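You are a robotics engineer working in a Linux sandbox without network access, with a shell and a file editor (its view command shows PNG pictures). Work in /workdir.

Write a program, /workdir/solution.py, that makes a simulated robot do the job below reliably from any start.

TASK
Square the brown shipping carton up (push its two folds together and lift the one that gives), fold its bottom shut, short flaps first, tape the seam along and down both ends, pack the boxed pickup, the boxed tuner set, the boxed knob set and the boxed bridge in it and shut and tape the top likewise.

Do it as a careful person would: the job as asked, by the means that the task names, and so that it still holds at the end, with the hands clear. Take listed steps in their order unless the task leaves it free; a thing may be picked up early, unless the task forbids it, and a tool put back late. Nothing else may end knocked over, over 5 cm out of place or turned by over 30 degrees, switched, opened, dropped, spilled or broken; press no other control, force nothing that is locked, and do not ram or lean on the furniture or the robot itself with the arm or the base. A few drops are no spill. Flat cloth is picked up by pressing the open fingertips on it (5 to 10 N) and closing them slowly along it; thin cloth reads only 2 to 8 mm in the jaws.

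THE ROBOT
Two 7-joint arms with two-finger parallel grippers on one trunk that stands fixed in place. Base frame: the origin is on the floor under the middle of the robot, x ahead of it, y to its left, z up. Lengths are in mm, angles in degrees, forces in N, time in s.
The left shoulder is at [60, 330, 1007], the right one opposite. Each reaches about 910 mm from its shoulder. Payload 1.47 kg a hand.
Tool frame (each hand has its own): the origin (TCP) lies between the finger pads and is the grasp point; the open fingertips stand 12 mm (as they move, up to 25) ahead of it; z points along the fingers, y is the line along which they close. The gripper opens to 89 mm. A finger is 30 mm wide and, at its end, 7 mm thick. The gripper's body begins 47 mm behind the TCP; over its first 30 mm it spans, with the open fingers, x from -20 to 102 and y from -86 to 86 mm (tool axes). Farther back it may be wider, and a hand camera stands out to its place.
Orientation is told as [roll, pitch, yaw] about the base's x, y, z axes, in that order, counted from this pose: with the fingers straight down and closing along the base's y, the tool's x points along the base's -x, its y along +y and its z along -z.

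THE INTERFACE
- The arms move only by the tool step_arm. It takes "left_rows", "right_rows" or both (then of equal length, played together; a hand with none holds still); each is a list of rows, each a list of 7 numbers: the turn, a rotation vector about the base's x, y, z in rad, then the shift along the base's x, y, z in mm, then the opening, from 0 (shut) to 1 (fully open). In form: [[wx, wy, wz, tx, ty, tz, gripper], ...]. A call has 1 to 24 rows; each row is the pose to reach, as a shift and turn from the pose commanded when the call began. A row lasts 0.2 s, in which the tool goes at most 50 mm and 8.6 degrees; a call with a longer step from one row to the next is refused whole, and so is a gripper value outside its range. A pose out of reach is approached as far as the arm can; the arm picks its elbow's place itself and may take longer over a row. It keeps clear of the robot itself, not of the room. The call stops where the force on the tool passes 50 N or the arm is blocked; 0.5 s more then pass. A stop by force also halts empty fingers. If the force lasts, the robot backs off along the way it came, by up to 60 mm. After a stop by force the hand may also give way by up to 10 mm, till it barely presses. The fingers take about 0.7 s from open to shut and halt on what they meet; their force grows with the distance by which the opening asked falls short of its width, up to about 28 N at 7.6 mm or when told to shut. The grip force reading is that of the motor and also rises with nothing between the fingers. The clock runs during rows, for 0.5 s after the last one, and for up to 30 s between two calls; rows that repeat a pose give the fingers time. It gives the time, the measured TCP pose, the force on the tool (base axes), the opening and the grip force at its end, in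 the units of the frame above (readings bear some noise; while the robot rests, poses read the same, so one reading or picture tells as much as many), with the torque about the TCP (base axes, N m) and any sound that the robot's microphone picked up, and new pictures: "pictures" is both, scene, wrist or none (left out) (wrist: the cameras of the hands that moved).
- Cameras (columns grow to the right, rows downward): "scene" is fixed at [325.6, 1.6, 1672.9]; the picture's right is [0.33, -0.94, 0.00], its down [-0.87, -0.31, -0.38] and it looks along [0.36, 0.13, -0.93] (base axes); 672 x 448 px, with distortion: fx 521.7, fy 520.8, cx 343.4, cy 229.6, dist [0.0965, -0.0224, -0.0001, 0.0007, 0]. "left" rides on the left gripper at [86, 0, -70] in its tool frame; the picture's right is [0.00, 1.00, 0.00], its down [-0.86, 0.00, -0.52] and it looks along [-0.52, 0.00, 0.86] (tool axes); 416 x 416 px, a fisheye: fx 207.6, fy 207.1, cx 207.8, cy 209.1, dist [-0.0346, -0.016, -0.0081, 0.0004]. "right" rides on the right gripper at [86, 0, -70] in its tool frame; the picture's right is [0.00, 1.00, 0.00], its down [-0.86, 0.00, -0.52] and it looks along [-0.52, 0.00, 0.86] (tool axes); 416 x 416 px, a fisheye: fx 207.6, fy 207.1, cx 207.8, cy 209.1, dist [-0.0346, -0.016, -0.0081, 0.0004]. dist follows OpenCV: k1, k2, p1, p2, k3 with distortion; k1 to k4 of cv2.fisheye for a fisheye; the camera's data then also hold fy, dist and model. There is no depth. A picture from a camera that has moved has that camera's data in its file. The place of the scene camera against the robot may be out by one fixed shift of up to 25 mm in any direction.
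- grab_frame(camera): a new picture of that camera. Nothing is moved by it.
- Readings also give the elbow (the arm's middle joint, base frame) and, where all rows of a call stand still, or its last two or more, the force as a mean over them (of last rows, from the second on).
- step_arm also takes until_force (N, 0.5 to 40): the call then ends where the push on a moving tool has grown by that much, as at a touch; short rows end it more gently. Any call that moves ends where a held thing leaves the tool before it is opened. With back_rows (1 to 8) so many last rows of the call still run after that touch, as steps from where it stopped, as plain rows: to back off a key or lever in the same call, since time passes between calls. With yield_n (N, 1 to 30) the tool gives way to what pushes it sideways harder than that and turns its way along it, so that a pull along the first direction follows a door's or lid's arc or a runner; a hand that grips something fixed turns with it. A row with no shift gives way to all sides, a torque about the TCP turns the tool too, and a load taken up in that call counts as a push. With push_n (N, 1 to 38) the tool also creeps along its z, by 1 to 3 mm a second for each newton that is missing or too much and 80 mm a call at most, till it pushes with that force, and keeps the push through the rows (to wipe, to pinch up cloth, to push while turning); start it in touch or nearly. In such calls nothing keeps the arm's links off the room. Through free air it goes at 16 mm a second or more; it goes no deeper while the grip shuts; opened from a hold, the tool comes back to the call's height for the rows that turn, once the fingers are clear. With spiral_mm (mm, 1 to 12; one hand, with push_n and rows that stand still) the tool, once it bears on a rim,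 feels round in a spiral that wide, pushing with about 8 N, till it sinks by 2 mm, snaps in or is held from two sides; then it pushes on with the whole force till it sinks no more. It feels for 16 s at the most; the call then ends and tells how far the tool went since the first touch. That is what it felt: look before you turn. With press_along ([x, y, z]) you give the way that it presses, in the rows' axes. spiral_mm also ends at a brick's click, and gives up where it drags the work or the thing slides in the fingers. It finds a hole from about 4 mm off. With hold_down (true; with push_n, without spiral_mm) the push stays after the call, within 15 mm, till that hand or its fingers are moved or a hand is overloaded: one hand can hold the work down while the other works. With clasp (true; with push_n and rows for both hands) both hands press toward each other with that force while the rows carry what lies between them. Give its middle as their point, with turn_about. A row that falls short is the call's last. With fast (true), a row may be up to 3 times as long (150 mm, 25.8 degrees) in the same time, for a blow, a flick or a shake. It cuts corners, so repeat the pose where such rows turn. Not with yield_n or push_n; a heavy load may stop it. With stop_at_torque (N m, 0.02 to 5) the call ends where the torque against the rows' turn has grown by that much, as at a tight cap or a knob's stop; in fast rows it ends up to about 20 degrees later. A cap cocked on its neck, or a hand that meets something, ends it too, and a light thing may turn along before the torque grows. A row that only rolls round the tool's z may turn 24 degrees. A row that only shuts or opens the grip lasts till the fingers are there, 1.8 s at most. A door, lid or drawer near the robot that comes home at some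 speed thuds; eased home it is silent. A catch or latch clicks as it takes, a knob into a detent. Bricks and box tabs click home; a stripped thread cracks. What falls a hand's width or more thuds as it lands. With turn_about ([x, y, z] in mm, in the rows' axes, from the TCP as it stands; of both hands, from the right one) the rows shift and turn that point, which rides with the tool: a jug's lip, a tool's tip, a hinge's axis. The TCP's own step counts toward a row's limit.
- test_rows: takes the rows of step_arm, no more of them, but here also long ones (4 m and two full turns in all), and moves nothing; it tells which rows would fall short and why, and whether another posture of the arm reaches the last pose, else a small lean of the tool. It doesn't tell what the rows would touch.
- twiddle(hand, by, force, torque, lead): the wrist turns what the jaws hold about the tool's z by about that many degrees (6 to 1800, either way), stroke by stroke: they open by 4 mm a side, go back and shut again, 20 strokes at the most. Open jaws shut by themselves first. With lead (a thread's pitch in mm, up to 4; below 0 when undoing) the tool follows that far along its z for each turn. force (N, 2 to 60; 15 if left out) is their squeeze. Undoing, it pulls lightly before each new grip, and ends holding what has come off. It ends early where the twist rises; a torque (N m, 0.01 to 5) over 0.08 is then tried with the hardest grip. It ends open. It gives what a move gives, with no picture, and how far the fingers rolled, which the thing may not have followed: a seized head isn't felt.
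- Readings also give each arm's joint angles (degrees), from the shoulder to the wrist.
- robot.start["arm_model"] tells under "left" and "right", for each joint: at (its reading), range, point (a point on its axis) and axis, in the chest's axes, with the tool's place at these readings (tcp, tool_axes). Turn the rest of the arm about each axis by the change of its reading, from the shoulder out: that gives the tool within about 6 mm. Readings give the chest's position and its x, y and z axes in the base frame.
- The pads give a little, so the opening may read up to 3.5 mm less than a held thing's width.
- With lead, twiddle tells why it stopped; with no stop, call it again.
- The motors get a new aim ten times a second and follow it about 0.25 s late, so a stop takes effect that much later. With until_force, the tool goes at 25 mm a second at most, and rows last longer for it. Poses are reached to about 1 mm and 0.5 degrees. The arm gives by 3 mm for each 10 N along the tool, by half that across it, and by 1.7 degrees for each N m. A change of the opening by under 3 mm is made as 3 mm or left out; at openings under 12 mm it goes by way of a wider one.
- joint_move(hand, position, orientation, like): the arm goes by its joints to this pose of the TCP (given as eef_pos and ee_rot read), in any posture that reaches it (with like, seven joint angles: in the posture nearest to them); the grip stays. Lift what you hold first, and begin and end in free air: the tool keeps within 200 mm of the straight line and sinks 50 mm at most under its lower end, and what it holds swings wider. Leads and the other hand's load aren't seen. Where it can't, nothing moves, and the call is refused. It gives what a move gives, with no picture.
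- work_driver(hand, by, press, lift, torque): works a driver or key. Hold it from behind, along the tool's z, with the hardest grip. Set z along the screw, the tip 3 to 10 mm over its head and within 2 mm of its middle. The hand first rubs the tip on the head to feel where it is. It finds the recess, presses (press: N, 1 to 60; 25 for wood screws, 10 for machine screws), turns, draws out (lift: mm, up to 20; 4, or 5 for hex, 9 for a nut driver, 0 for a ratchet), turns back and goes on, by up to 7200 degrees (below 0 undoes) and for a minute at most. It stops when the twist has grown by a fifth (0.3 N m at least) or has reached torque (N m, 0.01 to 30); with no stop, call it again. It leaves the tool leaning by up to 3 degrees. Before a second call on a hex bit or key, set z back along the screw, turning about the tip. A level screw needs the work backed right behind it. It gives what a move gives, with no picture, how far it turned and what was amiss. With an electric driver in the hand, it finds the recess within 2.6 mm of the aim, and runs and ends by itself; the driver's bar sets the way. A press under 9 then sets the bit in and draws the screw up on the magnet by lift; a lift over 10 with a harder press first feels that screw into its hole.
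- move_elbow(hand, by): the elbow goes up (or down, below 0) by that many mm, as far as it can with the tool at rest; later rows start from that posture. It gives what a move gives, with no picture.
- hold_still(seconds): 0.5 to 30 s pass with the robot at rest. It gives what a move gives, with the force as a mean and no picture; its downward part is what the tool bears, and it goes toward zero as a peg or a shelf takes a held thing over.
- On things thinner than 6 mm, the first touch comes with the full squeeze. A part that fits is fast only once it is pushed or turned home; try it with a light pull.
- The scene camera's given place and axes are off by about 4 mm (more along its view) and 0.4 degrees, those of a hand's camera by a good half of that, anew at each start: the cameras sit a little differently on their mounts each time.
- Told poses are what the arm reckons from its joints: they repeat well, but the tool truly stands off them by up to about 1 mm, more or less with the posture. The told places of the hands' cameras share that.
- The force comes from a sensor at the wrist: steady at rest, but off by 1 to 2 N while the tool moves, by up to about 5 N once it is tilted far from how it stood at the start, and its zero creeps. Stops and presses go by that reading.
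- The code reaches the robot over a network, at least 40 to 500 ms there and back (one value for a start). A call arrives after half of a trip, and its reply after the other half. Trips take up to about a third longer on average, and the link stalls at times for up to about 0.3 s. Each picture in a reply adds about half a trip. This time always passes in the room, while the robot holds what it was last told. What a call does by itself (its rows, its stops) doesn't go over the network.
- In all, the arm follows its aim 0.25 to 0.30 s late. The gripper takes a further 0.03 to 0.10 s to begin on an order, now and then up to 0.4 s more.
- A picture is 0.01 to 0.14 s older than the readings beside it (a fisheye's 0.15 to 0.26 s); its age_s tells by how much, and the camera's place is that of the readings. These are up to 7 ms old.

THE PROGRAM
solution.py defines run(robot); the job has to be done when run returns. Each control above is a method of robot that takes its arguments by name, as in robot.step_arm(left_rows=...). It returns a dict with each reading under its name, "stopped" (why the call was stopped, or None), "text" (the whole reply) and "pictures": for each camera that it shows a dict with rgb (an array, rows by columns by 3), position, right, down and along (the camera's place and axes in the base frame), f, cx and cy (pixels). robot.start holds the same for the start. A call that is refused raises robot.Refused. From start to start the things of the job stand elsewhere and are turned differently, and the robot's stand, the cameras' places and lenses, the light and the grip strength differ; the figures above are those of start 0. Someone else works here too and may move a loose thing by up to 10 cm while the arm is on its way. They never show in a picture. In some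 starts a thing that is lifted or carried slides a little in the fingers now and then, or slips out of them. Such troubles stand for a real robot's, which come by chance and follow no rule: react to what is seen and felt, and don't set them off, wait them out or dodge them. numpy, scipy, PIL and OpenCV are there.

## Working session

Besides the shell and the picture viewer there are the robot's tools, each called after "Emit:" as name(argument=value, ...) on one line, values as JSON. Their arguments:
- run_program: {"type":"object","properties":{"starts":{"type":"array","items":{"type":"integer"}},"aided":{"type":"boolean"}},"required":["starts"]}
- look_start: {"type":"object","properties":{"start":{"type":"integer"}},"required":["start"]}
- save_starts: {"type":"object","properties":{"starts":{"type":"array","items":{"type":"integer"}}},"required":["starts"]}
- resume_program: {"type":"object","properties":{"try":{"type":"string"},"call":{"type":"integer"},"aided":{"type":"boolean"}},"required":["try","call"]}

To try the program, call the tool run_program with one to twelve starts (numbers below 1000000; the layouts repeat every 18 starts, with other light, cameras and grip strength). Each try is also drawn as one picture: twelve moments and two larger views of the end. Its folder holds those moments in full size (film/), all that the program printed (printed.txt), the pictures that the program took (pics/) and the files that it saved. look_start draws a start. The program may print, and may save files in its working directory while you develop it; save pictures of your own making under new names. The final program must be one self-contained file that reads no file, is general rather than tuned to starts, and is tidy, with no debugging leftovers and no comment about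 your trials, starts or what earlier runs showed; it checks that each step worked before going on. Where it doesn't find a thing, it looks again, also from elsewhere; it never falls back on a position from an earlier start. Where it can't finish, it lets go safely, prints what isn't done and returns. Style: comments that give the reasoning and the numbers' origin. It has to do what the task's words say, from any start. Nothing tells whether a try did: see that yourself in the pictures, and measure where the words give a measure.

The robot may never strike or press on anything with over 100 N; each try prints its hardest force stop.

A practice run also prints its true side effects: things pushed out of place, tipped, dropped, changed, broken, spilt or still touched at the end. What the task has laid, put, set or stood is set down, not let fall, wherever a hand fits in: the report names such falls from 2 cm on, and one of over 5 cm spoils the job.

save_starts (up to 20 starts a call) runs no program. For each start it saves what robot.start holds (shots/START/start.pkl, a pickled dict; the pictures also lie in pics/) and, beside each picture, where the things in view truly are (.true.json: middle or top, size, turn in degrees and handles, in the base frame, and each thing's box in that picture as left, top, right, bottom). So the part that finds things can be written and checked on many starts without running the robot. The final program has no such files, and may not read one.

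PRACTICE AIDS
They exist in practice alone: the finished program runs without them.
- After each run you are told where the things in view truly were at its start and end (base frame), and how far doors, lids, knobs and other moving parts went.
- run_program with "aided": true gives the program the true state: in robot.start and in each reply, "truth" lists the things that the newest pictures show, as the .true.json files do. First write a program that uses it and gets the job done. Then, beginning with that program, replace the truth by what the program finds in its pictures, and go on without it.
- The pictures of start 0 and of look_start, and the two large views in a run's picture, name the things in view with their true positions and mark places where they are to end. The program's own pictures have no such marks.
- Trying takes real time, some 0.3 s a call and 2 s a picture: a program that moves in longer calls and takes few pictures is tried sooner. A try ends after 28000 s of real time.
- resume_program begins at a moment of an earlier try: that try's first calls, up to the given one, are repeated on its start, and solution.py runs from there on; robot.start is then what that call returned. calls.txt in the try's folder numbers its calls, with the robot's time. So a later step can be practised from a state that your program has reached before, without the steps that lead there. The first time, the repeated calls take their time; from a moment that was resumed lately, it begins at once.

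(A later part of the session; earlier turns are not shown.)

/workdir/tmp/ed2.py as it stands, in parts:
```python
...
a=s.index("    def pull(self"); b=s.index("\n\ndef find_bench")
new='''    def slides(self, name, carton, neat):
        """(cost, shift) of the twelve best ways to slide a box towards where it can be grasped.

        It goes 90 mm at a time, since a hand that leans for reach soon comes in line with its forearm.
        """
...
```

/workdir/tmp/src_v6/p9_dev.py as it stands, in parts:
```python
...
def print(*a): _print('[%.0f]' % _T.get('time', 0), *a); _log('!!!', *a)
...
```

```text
truly, at the start (base frame, mm): boxed pickup middle [607.0, 270.0, 758.0], turned 168.0 degrees; brown shipping carton inside top [520.0, 70.0, 818.0], turned -90.0 degrees; boxed tuner set middle [745.0, 176.0, 757.0], turned 96.0 degrees; boxed knob set middle [805.0, 0.0, 755.0], turned -123.0 degrees; boxed bridge middle [798.0, -123.0, 754.0], turned 63.0 degrees; brown shipping carton left bottom flap middle [480.0, 100.0, 748.0], turned to 0.0 degrees (shut 90.0, open 0.0); brown shipping carton back bottom flap middle [476.0, -80.0, 751.0], turned to 0.0 degrees (shut 90.0, open 0.0); brown shipping carton left wall middle [565.0, 100.0, 748.0], turned to 2.0 degrees (shut 90.0, open 0.0); brown shipping carton front bottom flap middle [476.0, 70.0, 742.0], turned to 0.0 degrees (shut 90.0, open 0.0); brown shipping carton back wall middle [565.0, -80.0, 751.0], turned to 178.0 degrees (shut 90.0, open 0.0); red tape gun middle [563.0, -282.0, 769.0], turned 0.0 degrees; brown shipping carton left top flap middle [650.0, 100.0, 748.0], turned to 0.0 degrees (shut 90.0, open 0.0); brown shipping carton front top flap middle [654.0, 70.0, 742.0], turned to 0.0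 degrees (shut 90.0, open 0.0); wound copper coil middle [655.0, 450.0, 746.0], turned -90.0 degrees; brown shipping carton back top flap middle [654.0, -80.0, 751.0], turned to 0.0 degrees (shut 90.0, open 0.0); flat ceramic magnet middle [705.0, 450.0, 743.0], turned -90.0 degrees
truly, at the end (base frame, mm): brown shipping carton middle [514.0, 114.0, 792.0], turned -7.0 degrees; brown shipping carton right top flap middle [576.0, 28.0, 839.0], turned to 90.0 degrees (shut 90.0, open 0.0); brown shipping carton back top flap middle [506.0, -1.0, 843.0], turned to 90.3 degrees (shut 90.0, open 0.0); brown shipping carton right wall middle [614.0, 25.0, 792.0], turned to 87.9 degrees (shut 90.0, open 0.0); brown shipping carton left top flap middle [440.0, 47.0, 839.0], turned to 90.0 degrees (shut 90.0, open 0.0); brown shipping carton left wall middle [402.0, 50.0, 792.0], turned to 87.9 degrees (shut 90.0, open 0.0); brown shipping carton front top flap middle [510.0, 76.0, 843.0], turned to 90.3 degrees (shut 90.0, open 0.0); brown shipping carton back wall middle [502.0, -39.0, 792.0], turned to 92.1 degrees (shut 90.0, open 0.0); red tape gun middle [564.0, -282.0, 769.0], turned 2.0 degrees; carton leaflet middle [954.0, -20.0, 873.0], turned -90.0 degrees
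truly, parts that move: brown shipping carton left bottom flap turns from 90 (shut) to 0 (open) degrees: 0 at the start, 0 to 123.1 on the way, 89.7 at the end; brown shipping carton back bottom flap turns from 90 (shut) to 0 (open) degrees: 0 at the start, -0.7 to 90.3 on the way, 90 at the end; brown shipping carton left wall turns from 90 (shut) to 0 (open) degrees: 2 at the start, 2 to 135 on the way, 87.9 at the end; brown shipping carton front bottom flap turns from 90 (shut) to 0 (open) degrees: 0 at the start, -1.5 to 90.3 on the way, 90 at the end; brown shipping carton back wall turns from 90 (shut) to 0 (open) degrees: 178 at the start, 45 to 178 on the way, 92.1 at the end; brown shipping carton left top flap turns from 90 (shut) to 0 (open) degrees: 0 at the start, 0 to 110.3 on the way, 90 at the end; brown shipping carton front top flap turns from 90 (shut) to 0 (open) degrees: 0 at the start, -0.6 to 90.3 on the way, 90.3 at the end; brown shipping carton back top flap turns from 90 (shut) to 0 (open) degrees: 0 at the start, -0.7 to 90.3 on the way, 90.3 at the end
Trying to pack the tuner set: the tuner set is no longer where it was.

start 567: the program ran to its end; ended at 629 s after 368 calls; force stops 0; side effects: none; picture: runs/096_start567/film.png
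truly, at the start (base frame, mm): boxed pickup middle [624.0, 225.0, 758.0], turned -115.0 degrees; brown shipping carton inside top [450.0, 33.0, 818.0], turned -104.0 degrees; boxed tuner set middle [712.0, 43.0, 757.0], turned -86.0 degrees; boxed knob set middle [693.0, -93.0, 755.0], turned 67.0 degrees; boxed bridge middle [708.0, -205.0, 754.0], turned -69.0 degrees; brown shipping carton back wall middle [458.0, -123.0, 751.0], turned to 178.0 degrees (shut 90.0, open 0.0); brown shipping carton left bottom flap middle [417.0, 72.0, 748.0], turned to 0.0 degrees (shut 90.0, open 0.0); brown shipping carton back bottom flap middle [371.0, -102.0, 751.0], turned to 0.0 degrees (shut 90.0, open 0.0); brown shipping carton back top flap middle [544.0, -144.0, 751.0], turned to 0.0 degrees (shut 90.0, open 0.0); brown shipping carton left wall middle [500.0, 52.0, 748.0], turned to 2.0 degrees (shut 90.0, open 0.0); brown shipping carton front bottom flap middle [407.0, 44.0, 742.0], turned to 0.0 degrees (shut 90.0, open 0.0); red tape gun middle [505.0, -347.0, 769.0], turned 0.0 degrees; brown shipping carton left top flap middle [583.0, 32.0, 748.0], turned to 0.0 degrees (shut 90.0, open 0.0); brown shipping carton front top flap middle [579.0, 2.0, 742.0], turned to 0.0 degrees (shut 90.0, open 0.0); wound copper coil middle [605.0, 400.0, 746.0], turned -90.0 degrees; flat ceramic magnet middle [655.0, 400.0, 743.0], turned -90.0 degrees
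truly, at the end (base frame, mm): brown shipping carton middle [500.0, 117.0, 792.0], turned -6.0 degrees; brown shipping carton right top flap middle [563.0, 32.0, 839.0], turned to 90.0 degrees (shut 90.0, open 0.0); brown shipping carton back top flap middle [493.0, 2.0, 843.0], turned to 90.2 degrees (shut 90.0, open 0.0); brown shipping carton right wall middle [601.0, 29.0, 792.0], turned to 87.8 degrees (shut 90.0, open 0.0); brown shipping carton left top flap middle [426.0, 49.0, 839.0], turned to 90.0 degrees (shut 90.0, open 0.0); brown shipping carton left wall middle [388.0, 52.0, 792.0], turned to 87.8 degrees (shut 90.0, open 0.0); brown shipping carton front top flap middle [496.0, 79.0, 843.0], turned to 90.3 degrees (shut 90.0, open 0.0); brown shipping carton back wall middle [489.0, -36.0, 792.0], turned to 92.2 degrees (shut 90.0, open 0.0); carton leaflet middle [889.0, -58.0, 873.0], turned -92.0 degrees; red tape gun middle [504.0, -345.0, 769.0], turned 1.0 degrees
truly, parts that move: brown shipping carton back wall turns from 90 (shut) to 0 (open) degrees: 178 at the start, 45 to 178 on the way, 92.2 at the end; brown shipping carton left bottom flap turns from 90 (shut) to 0 (open) degrees: 0 at the start, 0 to 125.8 on the way, 89.7 at the end; brown shipping carton back bottom flap turns from 90 (shut) to 0 (open) degrees: 0 at the start, -1.1 to 90.3 on the way, 90 at the end; brown shipping carton back top flap turns from 90 (shut) to 0 (open) degrees: 0 at the start, -0.5 to 90.2 on the way, 90.2 at the end; brown shipping carton left wall turns from 90 (shut) to 0 (open) degrees: 2 at the start, 2 to 135 on the way, 87.8 at the end; brown shipping carton front bottom flap turns from 90 (shut) to 0 (open) degrees: 0 at the start, -3.1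 to 90.3 on the way, 90 at the end; brown shipping carton left top flap turns from 90 (shut) to 0 (open) degrees: 0 at the start, 0 to 107.1 on the way, 90 at the end; brown shipping carton front top flap turns from 90 (shut) to 0 (open) degrees: 0 at the start, -0.3 to 90.3 on the way, 90.3 at the end
Trying to tape the bottom: the gun has slid in the jaws.

start 568: the program ran to its end; ended at 652 s after 367 calls; force stops 0; side effects: none; picture: runs/096_start568/film.png
truly, at the start (base frame, mm): boxed pickup middle [724.0, 174.0, 758.0], turned 34.0 degrees; brown shipping carton inside top [442.0, -9.0, 818.0], turned -81.0 degrees; boxed tuner set middle [726.0, 24.0, 757.0], turned 28.0 degrees; boxed knob set middle [686.0, -97.0, 755.0], turned -83.0 degrees; boxed bridge middle [721.0, -213.0, 754.0], turned -50.0 degrees; brown shipping carton back bottom flap middle [421.0, -164.0, 751.0], turned to 0.0 degrees (shut 90.0, open 0.0); brown shipping carton left wall middle [481.0, 27.0, 748.0], turned to 2.0 degrees (shut 90.0, open 0.0); brown shipping carton left bottom flap middle [397.0, 14.0, 748.0], turned to 0.0 degrees (shut 90.0, open 0.0); brown shipping carton back wall middle [509.0, -151.0, 751.0], turned to 178.0 degrees (shut 90.0, open 0.0); brown shipping carton left top flap middle [565.0, 40.0, 748.0], turned to 0.0 degrees (shut 90.0, open 0.0); brown shipping carton front bottom flap middle [398.0, -16.0, 742.0], turned to 0.0 degrees (shut 90.0, open 0.0); brown shipping carton front top flap middle [573.0, 11.0, 742.0], turned to 0.0 degrees (shut 90.0, open 0.0); wound copper coil middle [605.0, 350.0, 746.0], turned -90.0 degrees; brown shipping carton back top flap middle [597.0, -137.0, 751.0], turned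 to 0.0 degrees (shut 90.0, open 0.0); red tape gun middle [565.0, -370.0, 769.0], turned 6.0 degrees; flat ceramic magnet middle [655.0, 350.0, 743.0], turned -90.0 degrees
truly, at the end (base frame, mm): brown shipping carton middle [501.0, 128.0, 792.0], turned -7.0 degrees; brown shipping carton right top flap middle [562.0, 42.0, 839.0], turned to 89.9 degrees (shut 90.0, open 0.0); brown shipping carton back top flap middle [493.0, 13.0, 843.0], turned to 90.1 degrees (shut 90.0, open 0.0); brown shipping carton right wall middle [601.0, 39.0, 792.0], turned to 87.8 degrees (shut 90.0, open 0.0); brown shipping carton left top flap middle [426.0, 61.0, 839.0], turned to 89.9 degrees (shut 90.0, open 0.0); brown shipping carton left wall middle [388.0, 64.0, 792.0], turned to 87.8 degrees (shut 90.0, open 0.0); brown shipping carton front top flap middle [496.0, 90.0, 843.0], turned to 90.2 degrees (shut 90.0, open 0.0); brown shipping carton back wall middle [488.0, -25.0, 792.0], turned to 92.2 degrees (shut 90.0, open 0.0); carton leaflet middle [937.0, -31.0, 873.0], turned -101.0 degrees; red tape gun middle [566.0, -370.0, 769.0], turned 6.0 degrees; wound copper coil middle [605.0, 350.0, 746.0], turned -90.0 degrees; steel pole piece middle [811.0, 302.0, 756.0], turned -90.0 degrees; flat ceramic magnet middle [655.0, 350.0, 743.0], turned -90.0 degrees
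truly, parts that move: brown shipping carton back bottom flap turns from 90 (shut) to 0 (open) degrees: 0 at the start, -1.1 to 90.3 on the way, 90 at the end; brown shipping carton left wall turns from 90 (shut) to 0 (open) degrees: 2 at the start, 2 to 135 on the way, 87.8 at the end; brown shipping carton left bottom flap turns from 90 (shut) to 0 (open) degrees: 0 at the start, 0 to 123.4 on the way, 89.7 at the end; brown shipping carton back wall turns from 90 (shut) to 0 (open) degrees: 178 at the start, 45 to 178 on the way, 92.2 at the end; brown shipping carton left top flap turns from 90 (shut) to 0 (open) degrees: 0 at the start, 0 to 109.1 on the way, 89.9 at the end; brown shipping carton front bottom flap turns from 90 (shut) to 0 (open) degrees: 0 at the start, -1.5 to 90.3 on the way, 90 at the end; brown shipping carton front top flap turns from 90 (shut) to 0 (open) degrees: 0 at the start, -1.1 to 90.2 on the way, 90.2 at the end; brown shipping carton back top flap turns from 90 (shut) to 0 (open) degrees: 0 at the start, -0.6 to 90.2 on the way, 90.1 at the end
Trying to pack the tuner set: the fingers came down on the tuner set.
```

```bash
cd /workdir && cat tmp/audit.py && ./py tmp/audit.py 096 && for d in runs/096_*; do echo "== $d"; cat $d/printed.txt | tail -3; done
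```

```text
"""Montage per run: bottom seam, bottom ends, packed contents, top seam, top ends."""
import sys,glob,json,numpy as np
from PIL import Image, ImageDraw
rows=[]
for d in sorted(sum((glob.glob('/workdir/runs/%s*'%r) for r in sys.argv[1:]),[])):
    P=[]
    for f in sorted(glob.glob(d+'/pics/*.json'), key=lambda f:int(f.split('/')[-1].split('_')[0])):
        if 'scene' in f or 'true' in f: continue
        j=json.load(open(f)); P.append((f[:-5]+'.png',np.array(j['position']),np.array(j['along'])))
    def far(z): return [i for i,(f,p,a) in enumerate(P) if abs(p[2]-z)<2 and abs(a[2]+0.86)<0.02 and a[0]<-0.15 and abs(a[1])>0.2]
    b,t=far(866+52.75+60+70),far(792.75+52.75+60+70)
    row=[]
    for idx in (b,t):
        if idx:
            i=idx[-1]; row+= [P[i-1][0],P[i][0],P[min(i+1,len(P)-1)][0]]
    # packed contents: the last look from both sides before the short top flaps are folded
    looks=[i for i,(f,p,a) in enumerate(P) if b and i>b[-1] and abs(p[2]-(792.75+215+70*0.906-86*0.4226))<3]
    first=[i for i in looks if i>b[-1]+8]
    if first: row.insert(3,P[first[0]][0])
    print(d,b,t,len(P))
    rows.append((d,row))
W=Image.new('RGB',(230*7,230*len(rows)))
for j,(d,r) in enumerate(rows):
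    for i,f in enumerate(r): W.paste(Image.open(f).crop((68,40,348,320)).resize((230,230)),(230*i,230*j))
    ImageDraw.Draw(W).text((2,230*j+2),d.split('/')[-1],fill='yellow')
W.save('tmp/a.png')
/workdir/runs/096_start557 [34] [109] 111
/workdir/runs/096_start558 [34] [93] 95
/workdir/runs/096_start559 [34] [94] 96
/workdir/runs/096_start560 [34] [84] 86
/workdir/runs/096_start561 [30] [84] 86
/workdir/runs/096_start562 [34] [87] 89
/workdir/runs/096_start563 [30] [102] 104
/workdir/runs/096_start564 [34] [90] 92
/workdir/runs/096_start565 [34] [96] 98
/workdir/runs/096_start566 [34] [97] 99
/workdir/runs/096_start567 [42] [92] 94
/workdir/runs/096_start568 [34] [91] 93
== runs/096_start557
Trying to tape the top: the gun has slid in the jaws.
== runs/096_start558
== runs/096_start559
Trying to pack the pickup: the pickup left the left hand.
Trying to pack the bridge: the bridge left the right hand.
== runs/096_start560
== runs/096_start561
== runs/096_start562
== runs/096_start563
Trying to pack the bridge: the bridge is no longer where it was.
== runs/096_start564
== runs/096_start565
== runs/096_start566
Trying to pack the tuner set: the tuner set is no longer where it was.
== runs/096_start567
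Trying to tape the bottom: the gun has slid in the jaws.
== runs/096_start568
Trying to pack the tuner set: the fingers came down on the tuner set.
```

```bash
cd /workdir && ./py -c "
from PIL import Image
w=Image.open('tmp/a.png'); print(w.size)
w.crop((0,0,w.size[0],230*6)).save('tmp/a1.png'); w.crop((0,230*6,w.size[0],230*12)).save('tmp/a2.png')"
```

```text
(1610, 2760)
```

View /workdir/tmp/a1.png

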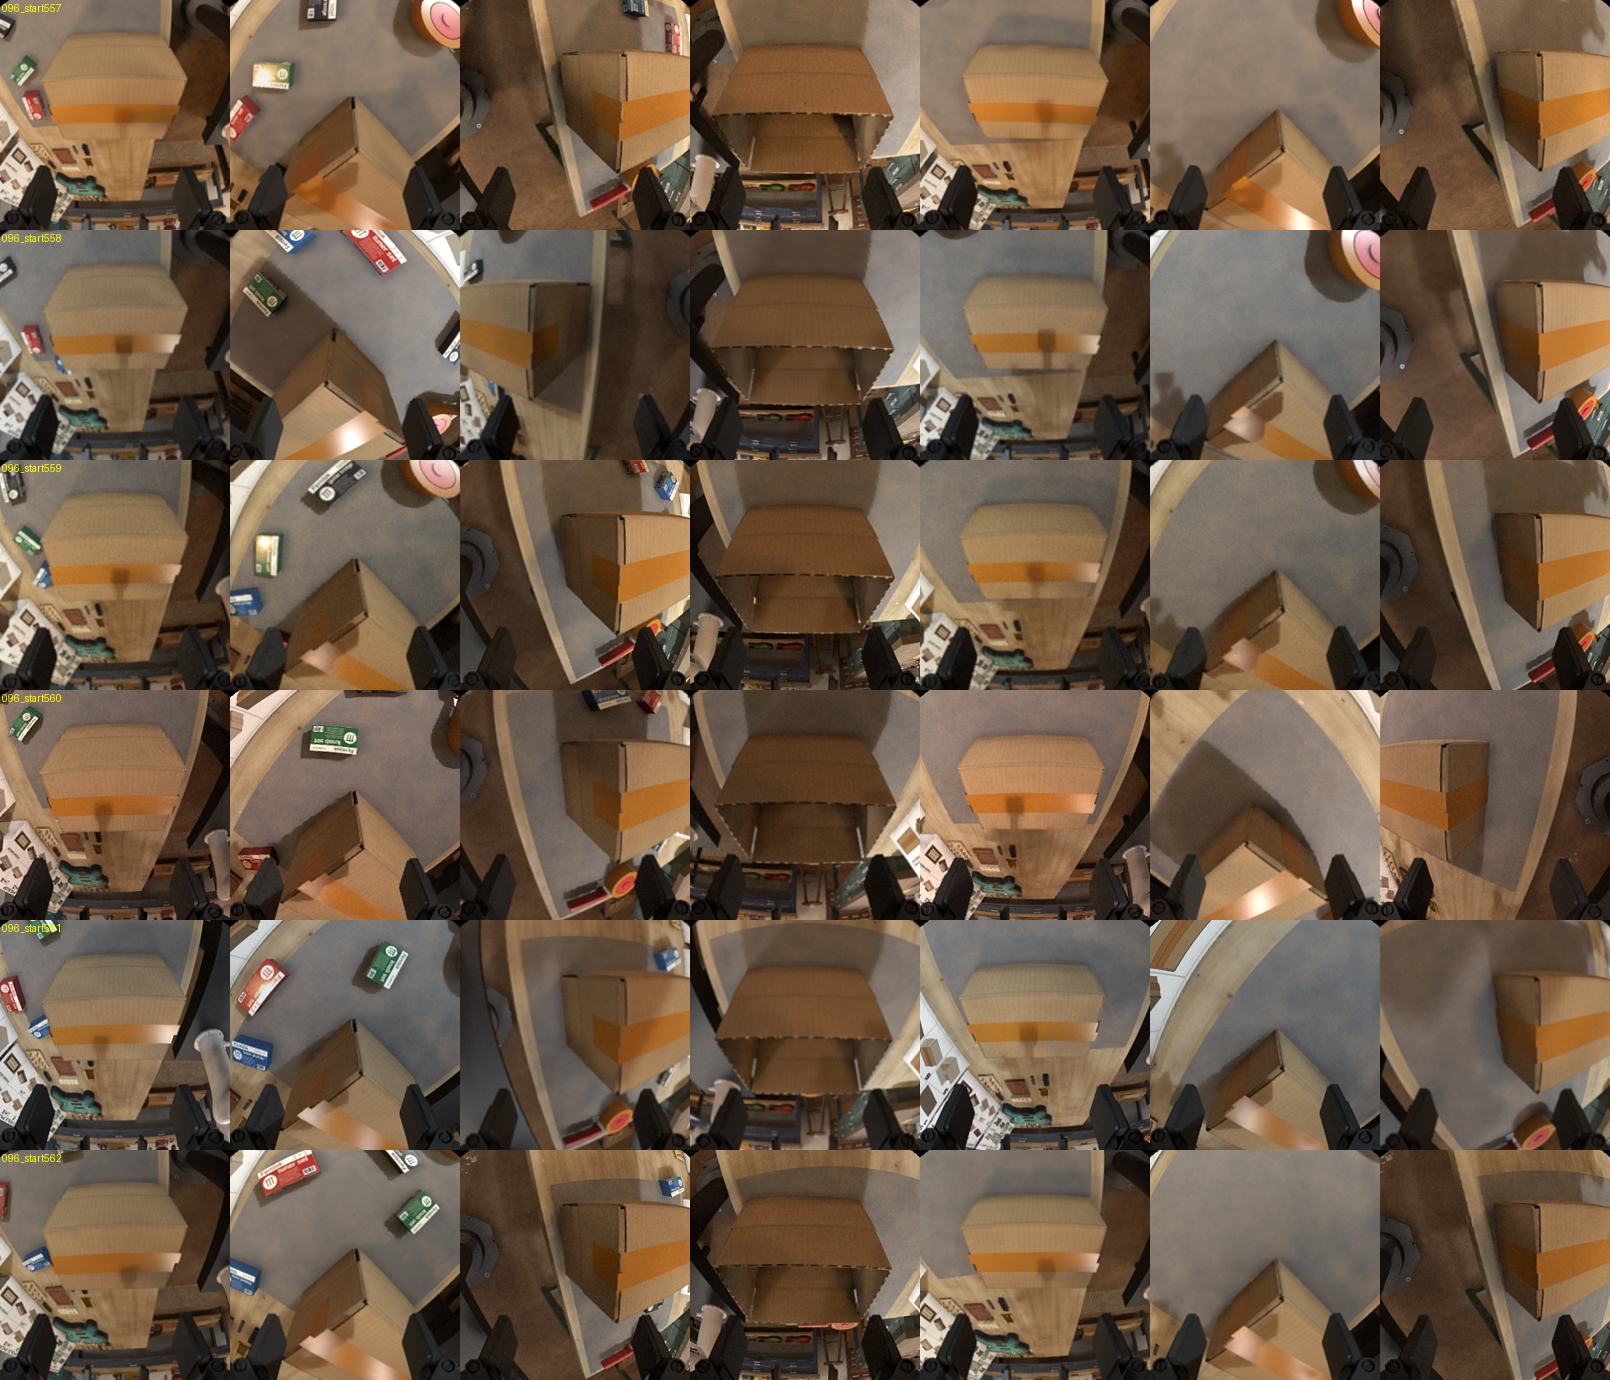

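View /workdir/tmp/a2.png

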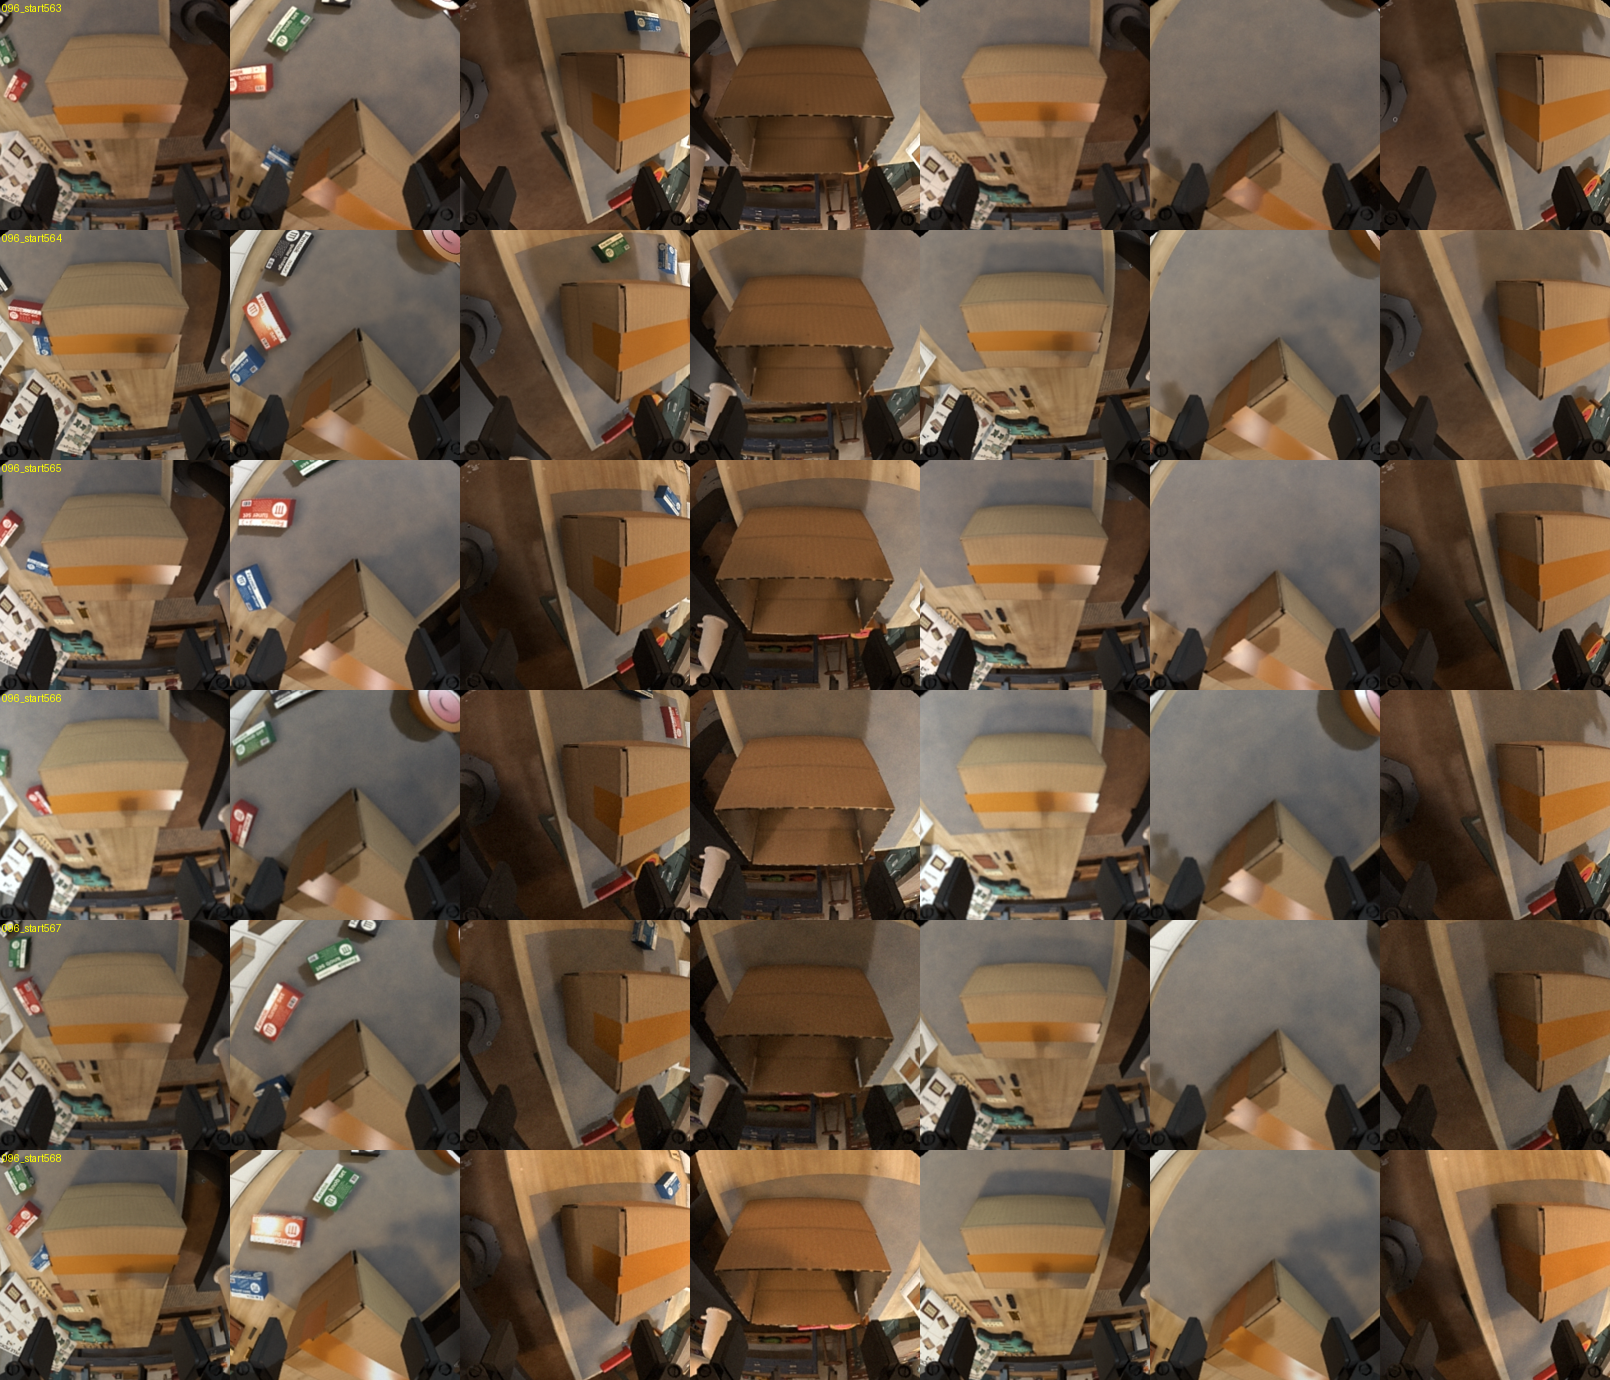

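Emit:
run_program(starts=[569,570,571,572,573,574,575,576,577,578,579,580])

```text
start 569: the program ran to its end; ended at 718 s after 414 calls; force stops 0; side effects: none; picture: runs/097_start569/film.png
truly, at the start (base frame, mm): boxed pickup middle [640.0, 157.0, 758.0], turned 39.0 degrees; brown shipping carton inside top [508.0, -37.0, 818.0], turned -83.0 degrees; boxed tuner set middle [772.0, 50.0, 757.0], turned 0.0 degrees; boxed knob set middle [758.0, -42.0, 755.0], turned 152.0 degrees; boxed bridge middle [770.0, -293.0, 754.0], turned 107.0 degrees; brown shipping carton back bottom flap middle [484.0, -191.0, 751.0], turned to 0.0 degrees (shut 90.0, open 0.0); brown shipping carton right bottom flap middle [491.0, -221.0, 744.0], turned to -0.0 degrees (shut 90.0, open 0.0); brown shipping carton left bottom flap middle [464.0, -12.0, 748.0], turned to 0.0 degrees (shut 90.0, open 0.0); brown shipping carton back wall middle [572.0, -180.0, 751.0], turned to 178.0 degrees (shut 90.0, open 0.0); brown shipping carton left wall middle [548.0, -1.0, 748.0], turned to 2.0 degrees (shut 90.0, open 0.0); red tape gun middle [556.0, -345.0, 769.0], turned -8.0 degrees; brown shipping carton front bottom flap middle [464.0, -43.0, 742.0], turned to 0.0 degrees (shut 90.0, open 0.0); brown shipping carton left top flap middle [632.0, 10.0, 748.0], turned to 0.0 degrees (shut 90.0, open 0.0); brown shipping carton back top flap middle [660.0, -168.0, 751.0], turned to 0.0 degrees (shut 90.0, open 0.0); brown shipping carton right top flap middle [660.0, -199.0, 744.0], turned to -0.0 degrees (shut 90.0, open 0.0); brown shipping carton front top flap middle [640.0, -20.0, 742.0], turned to 0.0 degrees (shut 90.0, open 0.0)
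truly, at the end (base frame, mm): brown shipping carton middle [518.0, 53.0, 792.0], turned -13.0 degrees; brown shipping carton right top flap middle [570.0, -39.0, 839.0], turned to 90.0 degrees (shut 90.0, open 0.0); brown shipping carton back top flap middle [497.0, -61.0, 843.0], turned to 90.2 degrees (shut 90.0, open 0.0); brown shipping carton right wall middle [607.0, -47.0, 792.0], turned to 88.3 degrees (shut 90.0, open 0.0); brown shipping carton left top flap middle [437.0, -6.0, 839.0], turned to 90.0 degrees (shut 90.0, open 0.0); brown shipping carton left wall middle [399.0, 2.0, 792.0], turned to 88.3 degrees (shut 90.0, open 0.0); brown shipping carton front top flap middle [510.0, 16.0, 843.0], turned to 90.3 degrees (shut 90.0, open 0.0); brown shipping carton back wall middle [488.0, -98.0, 792.0], turned to 91.7 degrees (shut 90.0, open 0.0); red tape gun middle [555.0, -344.0, 769.0], turned -7.0 degrees; carton leaflet middle [967.0, -101.0, 873.0], turned -82.0 degrees
truly, parts that move: brown shipping carton back bottom flap turns from 90 (shut) to 0 (open) degrees: 0 at the start, -0.6 to 90.3 on the way, 90 at the end; brown shipping carton right bottom flap turns from 90 (shut) to 0 (open) degrees: -0 at the start, -0 to 122.2 on the way, 89.7 at the end; brown shipping carton left bottom flap turns from 90 (shut) to 0 (open) degrees: 0 at the start, 0 to 123.2 on the way, 89.7 at the end; brown shipping carton back wall turns from 90 (shut) to 0 (open) degrees: 178 at the start, 45 to 178 on the way, 91.7 at the end; brown shipping carton left wall turns from 90 (shut) to 0 (open) degrees: 2 at the start, 2 to 135 on the way, 88.3 at the end; brown shipping carton front bottom flap turns from 90 (shut) to 0 (open) degrees: 0 at the start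, -0.3 to 90.3 on the way, 90 at the end; brown shipping carton left top flap turns from 90 (shut) to 0 (open) degrees: 0 at the start, 0 to 110.3 on the way, 90 at the end; brown shipping carton back top flap turns from 90 (shut) to 0 (open) degrees: 0 at the start, -1.3 to 90.3 on the way, 90.2 at the end
Trying to pack the knob set: the right hand does not feel the surface where it was seen.

start 570: the program ran to its end; ended at 803 s after 387 calls; force stops 0; side effects: none; picture: runs/097_start570/film.png
truly, at the start (base frame, mm): boxed pickup middle [462.0, 179.0, 758.0], turned -64.0 degrees; brown shipping carton inside top [469.0, 3.0, 818.0], turned -91.0 degrees; boxed tuner set middle [742.0, 54.0, 757.0], turned -7.0 degrees; boxed knob set middle [764.0, 165.0, 755.0], turned -137.0 degrees; boxed bridge middle [778.0, -106.0, 754.0], turned 68.0 degrees; brown shipping carton back bottom flap middle [422.0, -146.0, 751.0], turned to 0.0 degrees (shut 90.0, open 0.0); brown shipping carton back wall middle [511.0, -148.0, 751.0], turned to 178.0 degrees (shut 90.0, open 0.0); brown shipping carton back top flap middle [600.0, -149.0, 751.0], turned to 0.0 degrees (shut 90.0, open 0.0); brown shipping carton front bottom flap middle [425.0, 4.0, 742.0], turned to 0.0 degrees (shut 90.0, open 0.0); brown shipping carton left bottom flap middle [429.0, 34.0, 748.0], turned to 0.0 degrees (shut 90.0, open 0.0); brown shipping carton left wall middle [514.0, 32.0, 748.0], turned to 2.0 degrees (shut 90.0, open 0.0); red tape gun middle [599.0, -379.0, 769.0], turned 1.0 degrees; wound copper coil middle [605.0, 350.0, 746.0], turned -90.0 degrees; brown shipping carton front top flap middle [602.0, 1.0, 742.0], turned to 0.0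 degrees (shut 90.0, open 0.0); brown shipping carton left top flap middle [599.0, 31.0, 748.0], turned to 0.0 degrees (shut 90.0, open 0.0); flat ceramic magnet middle [655.0, 350.0, 743.0], turned -90.0 degrees
truly, at the end (base frame, mm): brown shipping carton middle [508.0, 52.0, 792.0], turned -12.0 degrees; brown shipping carton right top flap middle [560.0, -39.0, 839.0], turned to 89.8 degrees (shut 90.0, open 0.0); brown shipping carton back top flap middle [487.0, -61.0, 843.0], turned to 89.9 degrees (shut 90.0, open 0.0); brown shipping carton right wall middle [597.0, -46.0, 792.0], turned to 88.5 degrees (shut 90.0, open 0.0); brown shipping carton left top flap middle [426.0, -8.0, 839.0], turned to 89.8 degrees (shut 90.0, open 0.0); brown shipping carton left wall middle [389.0, 0.0, 792.0], turned to 88.5 degrees (shut 90.0, open 0.0); brown shipping carton front top flap middle [500.0, 15.0, 843.0], turned to 90.1 degrees (shut 90.0, open 0.0); brown shipping carton back wall middle [478.0, -99.0, 792.0], turned to 91.5 degrees (shut 90.0, open 0.0); red tape gun middle [598.0, -378.0, 769.0], turned 1.0 degrees; carton leaflet middle [960.0, -92.0, 873.0], turned -85.0 degrees
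truly, parts that move: brown shipping carton back bottom flap turns from 90 (shut) to 0 (open) degrees: 0 at the start, -1.2 to 90.3 on the way, 90 at the end; brown shipping carton back wall turns from 90 (shut) to 0 (open) degrees: 178 at the start, 45 to 178 on the way, 91.5 at the end; brown shipping carton back top flap turns from 90 (shut) to 0 (open) degrees: 0 at the start, -0.7 to 89.9 on the way, 89.9 at the end; brown shipping carton front bottom flap turns from 90 (shut) to 0 (open) degrees: 0 at the start, -1.5 to 90.3 on the way, 90 at the end; brown shipping carton left bottom flap turns from 90 (shut) to 0 (open) degrees: 0 at the start, 0 to 117.7 on the way, 89.7 at the end; brown shipping carton left wall turns from 90 (shut) to 0 (open) degrees: 2 at the start, 2 to 135 on the way, 88.5 at the end; brown shipping carton front top flap turns from 90 (shut) to 0 (open) degrees: 0 at the start, -1.4 to 90.1 on the way, 90.1 at the end; brown shipping carton left top flap turns from 90 (shut) to 0 (open) degrees: 0 at the start, 0 to 109.8 on the way, 89.8 at the end
Trying to pack the pickup: the pickup left the left hand.

start 571: the program ran to its end; ended at 673 s after 351 calls; force stops 0; side effects: none; picture: runs/097_start571/film.png
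truly, at the start (base frame, mm): boxed pickup middle [668.0, 209.0, 758.0], turned -90.0 degrees; brown shipping carton inside top [437.0, 99.0, 818.0], turned -95.0 degrees; boxed tuner set middle [670.0, 69.0, 757.0], turned -102.0 degrees; boxed knob set middle [658.0, -58.0, 755.0], turned 115.0 degrees; boxed bridge middle [736.0, -169.0, 754.0], turned 46.0 degrees; red tape gun middle [544.0, -302.0, 769.0], turned -1.0 degrees; brown shipping carton back top flap middle [558.0, -61.0, 751.0], turned to 0.0 degrees (shut 90.0, open 0.0); brown shipping carton back wall middle [469.0, -54.0, 751.0], turned to 178.0 degrees (shut 90.0, open 0.0); brown shipping carton right bottom flap middle [382.0, -77.0, 744.0], turned to -0.0 degrees (shut 90.0, open 0.0); brown shipping carton back bottom flap middle [381.0, -47.0, 751.0], turned to 0.0 degrees (shut 90.0, open 0.0); brown shipping carton left bottom flap middle [400.0, 132.0, 748.0], turned to 0.0 degrees (shut 90.0, open 0.0); brown shipping carton front top flap middle [570.0, 88.0, 742.0], turned to 0.0 degrees (shut 90.0, open 0.0); brown shipping carton left wall middle [484.0, 125.0, 748.0], turned to 2.0 degrees (shut 90.0, open 0.0); brown shipping carton front bottom flap middle [393.0, 103.0, 742.0], turned to 0.0 degrees (shut 90.0, open 0.0); brown shipping carton left top flap middle [569.0, 118.0, 748.0], turned to 0.0 degrees (shut 90.0, open 0.0); carton leaflet middle [938.0, -94.0, 873.0], turned -83.0 degrees
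truly, at the end (base frame, mm): brown shipping carton middle [468.0, 146.0, 792.0], turned -6.0 degrees; brown shipping carton right top flap middle [530.0, 61.0, 839.0], turned to 90.0 degrees (shut 90.0, open 0.0); brown shipping carton back top flap middle [461.0, 31.0, 843.0], turned to 90.2 degrees (shut 90.0, open 0.0); brown shipping carton right wall middle [568.0, 58.0, 792.0], turned to 87.5 degrees (shut 90.0, open 0.0); brown shipping carton left top flap middle [394.0, 79.0, 839.0], turned to 90.0 degrees (shut 90.0, open 0.0); brown shipping carton left wall middle [356.0, 81.0, 792.0], turned to 87.5 degrees (shut 90.0, open 0.0); brown shipping carton front top flap middle [463.0, 108.0, 843.0], turned to 90.3 degrees (shut 90.0, open 0.0); brown shipping carton back wall middle [457.0, -7.0, 792.0], turned to 92.5 degrees (shut 90.0, open 0.0); red tape gun middle [545.0, -302.0, 769.0], turned -1.0 degrees; carton leaflet middle [938.0, -94.0, 873.0], turned -83.0 degrees
truly, parts that move: brown shipping carton back top flap turns from 90 (shut) to 0 (open) degrees: 0 at the start, -1.4 to 90.3 on the way, 90.2 at the end; brown shipping carton back wall turns from 90 (shut) to 0 (open) degrees: 178 at the start, 45 to 178 on the way, 92.5 at the end; brown shipping carton right bottom flap turns from 90 (shut) to 0 (open) degrees: -0 at the start, -0 to 122 on the way, 89.9 at the end; brown shipping carton back bottom flap turns from 90 (shut) to 0 (open) degrees: 0 at the start, -0.1 to 90.3 on the way, 90 at the end; brown shipping carton left bottom flap turns from 90 (shut) to 0 (open) degrees: 0 at the start, 0 to 123.5 on the way, 89.7 at the end; brown shipping carton front top flap turns from 90 (shut) to 0 (open) degrees: 0 at the start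, -1.4 to 90.3 on the way, 90.3 at the end; brown shipping carton left wall turns from 90 (shut) to 0 (open) degrees: 2 at the start, 2 to 135 on the way, 87.5 at the end; brown shipping carton front bottom flap turns from 90 (shut) to 0 (open) degrees: 0 at the start, 0 to 90.3 on the way, 90 at the end
Trying to pack the bridge: the bridge left the right hand.

start 572: the program ran to its end; ended at 687 s after 357 calls; force stops 0; side effects: none; picture: runs/097_start572/film.png
truly, at the start (base frame, mm): boxed pickup middle [705.0, 253.0, 758.0], turned -5.0 degrees; brown shipping carton inside top [484.0, 194.0, 818.0], turned -114.0 degrees; boxed tuner set middle [712.0, -35.0, 757.0], turned -177.0 degrees; boxed knob set middle [775.0, 82.0, 755.0], turned -47.0 degrees; boxed bridge middle [749.0, -136.0, 754.0], turned 140.0 degrees; wound copper coil middle [605.0, 500.0, 746.0], turned -90.0 degrees; brown shipping carton left bottom flap middle [459.0, 238.0, 748.0], turned to 0.0 degrees (shut 90.0, open 0.0); flat ceramic magnet middle [655.0, 500.0, 743.0], turned -90.0 degrees; brown shipping carton left wall middle [537.0, 204.0, 748.0], turned to 2.0 degrees (shut 90.0, open 0.0); brown shipping carton front bottom flap middle [444.0, 212.0, 742.0], turned to 0.0 degrees (shut 90.0, open 0.0); brass baseplate middle [620.0, 630.0, 749.0], turned -90.0 degrees; brown shipping carton left top flap middle [615.0, 170.0, 748.0], turned to 0.0 degrees (shut 90.0, open 0.0); brown shipping carton front top flap middle [607.0, 140.0, 742.0], turned to 0.0 degrees (shut 90.0, open 0.0); steel pole piece middle [811.0, 452.0, 756.0], turned -90.0 degrees; steel pole piece middle [811.0, 484.0, 756.0], turned -90.0 degrees; steel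 pole piece middle [811.0, 516.0, 756.0], turned -90.0 degrees
truly, at the end (base frame, mm): brown shipping carton middle [462.0, 145.0, 792.0], turned -7.0 degrees; brown shipping carton right top flap middle [524.0, 60.0, 839.0], turned to 90.0 degrees (shut 90.0, open 0.0); brown shipping carton back top flap middle [453.0, 30.0, 843.0], turned to 90.3 degrees (shut 90.0, open 0.0); brown shipping carton right wall middle [562.0, 56.0, 792.0], turned to 88.2 degrees (shut 90.0, open 0.0); brown shipping carton left top flap middle [387.0, 78.0, 839.0], turned to 90.0 degrees (shut 90.0, open 0.0); brown shipping carton left wall middle [349.0, 81.0, 792.0], turned to 88.2 degrees (shut 90.0, open 0.0); brown shipping carton front top flap middle [458.0, 107.0, 843.0], turned to 90.3 degrees (shut 90.0, open 0.0); brown shipping carton back wall middle [449.0, -8.0, 792.0], turned to 91.8 degrees (shut 90.0, open 0.0); red tape gun middle [488.0, -222.0, 769.0], turned 5.0 degrees; carton leaflet middle [948.0, 98.0, 873.0], turned -94.0 degrees
truly, parts that move: brown shipping carton left bottom flap turns from 90 (shut) to 0 (open) degrees: 0 at the start, 0 to 126.2 on the way, 89.7 at the end; brown shipping carton left wall turns from 90 (shut) to 0 (open) degrees: 2 at the start, 2 to 135 on the way, 88.2 at the end; brown shipping carton front bottom flap turns from 90 (shut) to 0 (open) degrees: 0 at the start, -1.9 to 90.3 on the way, 90 at the end; brown shipping carton left top flap turns from 90 (shut) to 0 (open) degrees: 0 at the start, -0.1 to 109.6 on the way, 90 at the end; brown shipping carton front top flap turns from 90 (shut) to 0 (open) degrees: 0 at the start, 0 to 90.3 on the way, 90.3 at the end; brown shipping carton back wall turns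 from 90 (shut) to 0 (open) degrees: 178 at the start, 45 to 178 on the way, 91.8 at the end; brown shipping carton back bottom flap turns from 90 (shut) to 0 (open) degrees: 0 at the start, -0.9 to 90.3 on the way, 90 at the end; brown shipping carton back top flap turns from 90 (shut) to 0 (open) degrees: 0 at the start, -0.3 to 90.3 on the way, 90.3 at the end

start 573: the program ran to its end; ended at 662 s after 387 calls; force stops 0; side effects: none; picture: runs/097_start573/film.png
truly, at the start (base frame, mm): boxed pickup middle [587.0, 227.0, 758.0], turned -99.0 degrees; brown shipping carton inside top [528.0, 37.0, 818.0], turned -96.0 degrees; boxed tuner set middle [713.0, 159.0, 757.0], turned 161.0 degrees; boxed knob set middle [758.0, -66.0, 755.0], turned 126.0 degrees; boxed bridge middle [754.0, -226.0, 754.0], turned 87.0 degrees; brown shipping carton left bottom flap middle [491.0, 71.0, 748.0], turned to 0.0 degrees (shut 90.0, open 0.0); brown shipping carton back bottom flap middle [468.0, -107.0, 751.0], turned to 0.0 degrees (shut 90.0, open 0.0); brown shipping carton front bottom flap middle [484.0, 42.0, 742.0], turned to 0.0 degrees (shut 90.0, open 0.0); brown shipping carton back wall middle [556.0, -117.0, 751.0], turned to 178.0 degrees (shut 90.0, open 0.0); brown shipping carton left wall middle [576.0, 62.0, 748.0], turned to 2.0 degrees (shut 90.0, open 0.0); red tape gun middle [550.0, -334.0, 769.0], turned -5.0 degrees; brown shipping carton back top flap middle [644.0, -127.0, 751.0], turned to 0.0 degrees (shut 90.0, open 0.0); brown shipping carton left top flap middle [660.0, 52.0, 748.0], turned to 0.0 degrees (shut 90.0, open 0.0); wound copper coil middle [605.0, 400.0, 746.0], turned -90.0 degrees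; brown shipping carton front top flap middle [661.0, 22.0, 742.0], turned to 0.0 degrees (shut 90.0, open 0.0); flat ceramic magnet middle [655.0, 400.0, 743.0], turned -90.0 degrees
truly, at the end (base frame, mm): brown shipping carton middle [508.0, 105.0, 792.0], turned -6.0 degrees; brown shipping carton right top flap middle [571.0, 19.0, 839.0], turned to 90.0 degrees (shut 90.0, open 0.0); brown shipping carton back top flap middle [501.0, -11.0, 843.0], turned to 90.3 degrees (shut 90.0, open 0.0); brown shipping carton right wall middle [609.0, 16.0, 792.0], turned to 87.6 degrees (shut 90.0, open 0.0); brown shipping carton left top flap middle [434.0, 37.0, 839.0], turned to 90.0 degrees (shut 90.0, open 0.0); brown shipping carton left wall middle [396.0, 40.0, 792.0], turned to 87.6 degrees (shut 90.0, open 0.0); brown shipping carton front top flap middle [504.0, 67.0, 843.0], turned to 90.3 degrees (shut 90.0, open 0.0); brown shipping carton back wall middle [497.0, -49.0, 792.0], turned to 92.4 degrees (shut 90.0, open 0.0); carton leaflet middle [935.0, -7.0, 873.0], turned -84.0 degrees; red tape gun middle [548.0, -335.0, 769.0], turned -4.0 degrees
truly, parts that move: brown shipping carton left bottom flap turns from 90 (shut) to 0 (open) degrees: 0 at the start, 0 to 123.2 on the way, 89.7 at the end; brown shipping carton back bottom flap turns from 90 (shut) to 0 (open) degrees: 0 at the start, -0.1 to 90.3 on the way, 90 at the end; brown shipping carton front bottom flap turns from 90 (shut) to 0 (open) degrees: 0 at the start, 0 to 90.3 on the way, 90 at the end; brown shipping carton back wall turns from 90 (shut) to 0 (open) degrees: 178 at the start, 45 to 178 on the way, 92.4 at the end; brown shipping carton left wall turns from 90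 (shut) to 0 (open) degrees: 2 at the start, 2 to 135 on the way, 87.6 at the end; brown shipping carton back top flap turns from 90 (shut) to 0 (open) degrees: 0 at the start, -1 to 90.3 on the way, 90.3 at the end; brown shipping carton left top flap turns from 90 (shut) to 0 (open) degrees: 0 at the start, 0 to 110.2 on the way, 90 at the end; brown shipping carton front top flap turns from 90 (shut) to 0 (open) degrees: 0 at the start, -0.1 to 90.3 on the way, 90.3 at the end

start 574: the program ran to its end; ended at 753 s after 428 calls; force stops 0; side effects: none; picture: runs/097_start574/film.png
truly, at the start (base frame, mm): boxed pickup middle [678.0, 92.0, 758.0], turned -100.0 degrees; brown shipping carton inside top [590.0, -99.0, 818.0], turned -94.0 degrees; boxed tuner set middle [801.0, -31.0, 757.0], turned -91.0 degrees; boxed knob set middle [812.0, -165.0, 755.0], turned -103.0 degrees; boxed bridge middle [777.0, -304.0, 754.0], turned -92.0 degrees; brown shipping carton back bottom flap middle [535.0, -246.0, 751.0], turned to 0.0 degrees (shut 90.0, open 0.0); brown shipping carton left bottom flap middle [552.0, -67.0, 748.0], turned to 0.0 degrees (shut 90.0, open 0.0); brown shipping carton front bottom flap middle [546.0, -96.0, 742.0], turned to 0.0 degrees (shut 90.0, open 0.0); brown shipping carton back wall middle [624.0, -252.0, 751.0], turned to 178.0 degrees (shut 90.0, open 0.0); brown shipping carton left wall middle [636.0, -72.0, 748.0], turned to 2.0 degrees (shut 90.0, open 0.0); wound copper coil middle [705.0, 300.0, 746.0], turned -90.0 degrees
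truly, at the end (base frame, mm): brown shipping carton middle [559.0, 26.0, 792.0], turned -7.0 degrees; brown shipping carton right top flap middle [622.0, -60.0, 839.0], turned to 90.0 degrees (shut 90.0, open 0.0); brown shipping carton back top flap middle [552.0, -89.0, 843.0], turned to 90.3 degrees (shut 90.0, open 0.0); brown shipping carton right wall middle [660.0, -63.0, 792.0], turned to 87.6 degrees (shut 90.0, open 0.0); brown shipping carton left top flap middle [485.0, -41.0, 839.0], turned to 90.0 degrees (shut 90.0, open 0.0); brown shipping carton left wall middle [447.0, -38.0, 792.0], turned to 87.6 degrees (shut 90.0, open 0.0); brown shipping carton front top flap middle [555.0, -12.0, 843.0], turned to 90.3 degrees (shut 90.0, open 0.0); brown shipping carton back wall middle [548.0, -127.0, 792.0], turned to 92.4 degrees (shut 90.0, open 0.0); carton leaflet middle [957.0, -85.0, 873.0], turned -89.0 degrees; red tape gun middle [661.0, -428.0, 769.0], turned 1.0 degrees
truly, parts that move: brown shipping carton back bottom flap turns from 90 (shut) to 0 (open) degrees: 0 at the start, -0.8 to 90.3 on the way, 90 at the end; brown shipping carton left bottom flap turns from 90 (shut) to 0 (open) degrees: 0 at the start, 0 to 122.7 on the way, 89.7 at the end; brown shipping carton front bottom flap turns from 90 (shut) to 0 (open) degrees: 0 at the start, -0.9 to 90.3 on the way, 90 at the end; brown shipping carton back wall turns from 90 (shut) to 0 (open) degrees: 178 at the start, 45 to 178 on the way, 92.4 at the end; brown shipping carton left wall turns from 90 (shut) to 0 (open) degrees: 2 at the start, 2 to 135 on the way, 87.6 at the end; brown shipping carton back top flap turns from 90 (shut) to 0 (open) degrees: 0 at the start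, -0.8 to 90.3 on the way, 90.3 at the end; brown shipping carton front top flap turns from 90 (shut) to 0 (open) degrees: 0 at the start, -1 to 90.3 on the way, 90.3 at the end; brown shipping carton left top flap turns from 90 (shut) to 0 (open) degrees: 0 at the start, 0 to 93.8 on the way, 90 at the end
Trying to pack the bridge: the bridge left the right hand.

start 575: the program ran to its end; ended at 777 s after 434 calls; force stops 0; side effects: none; picture: runs/097_start575/film.png
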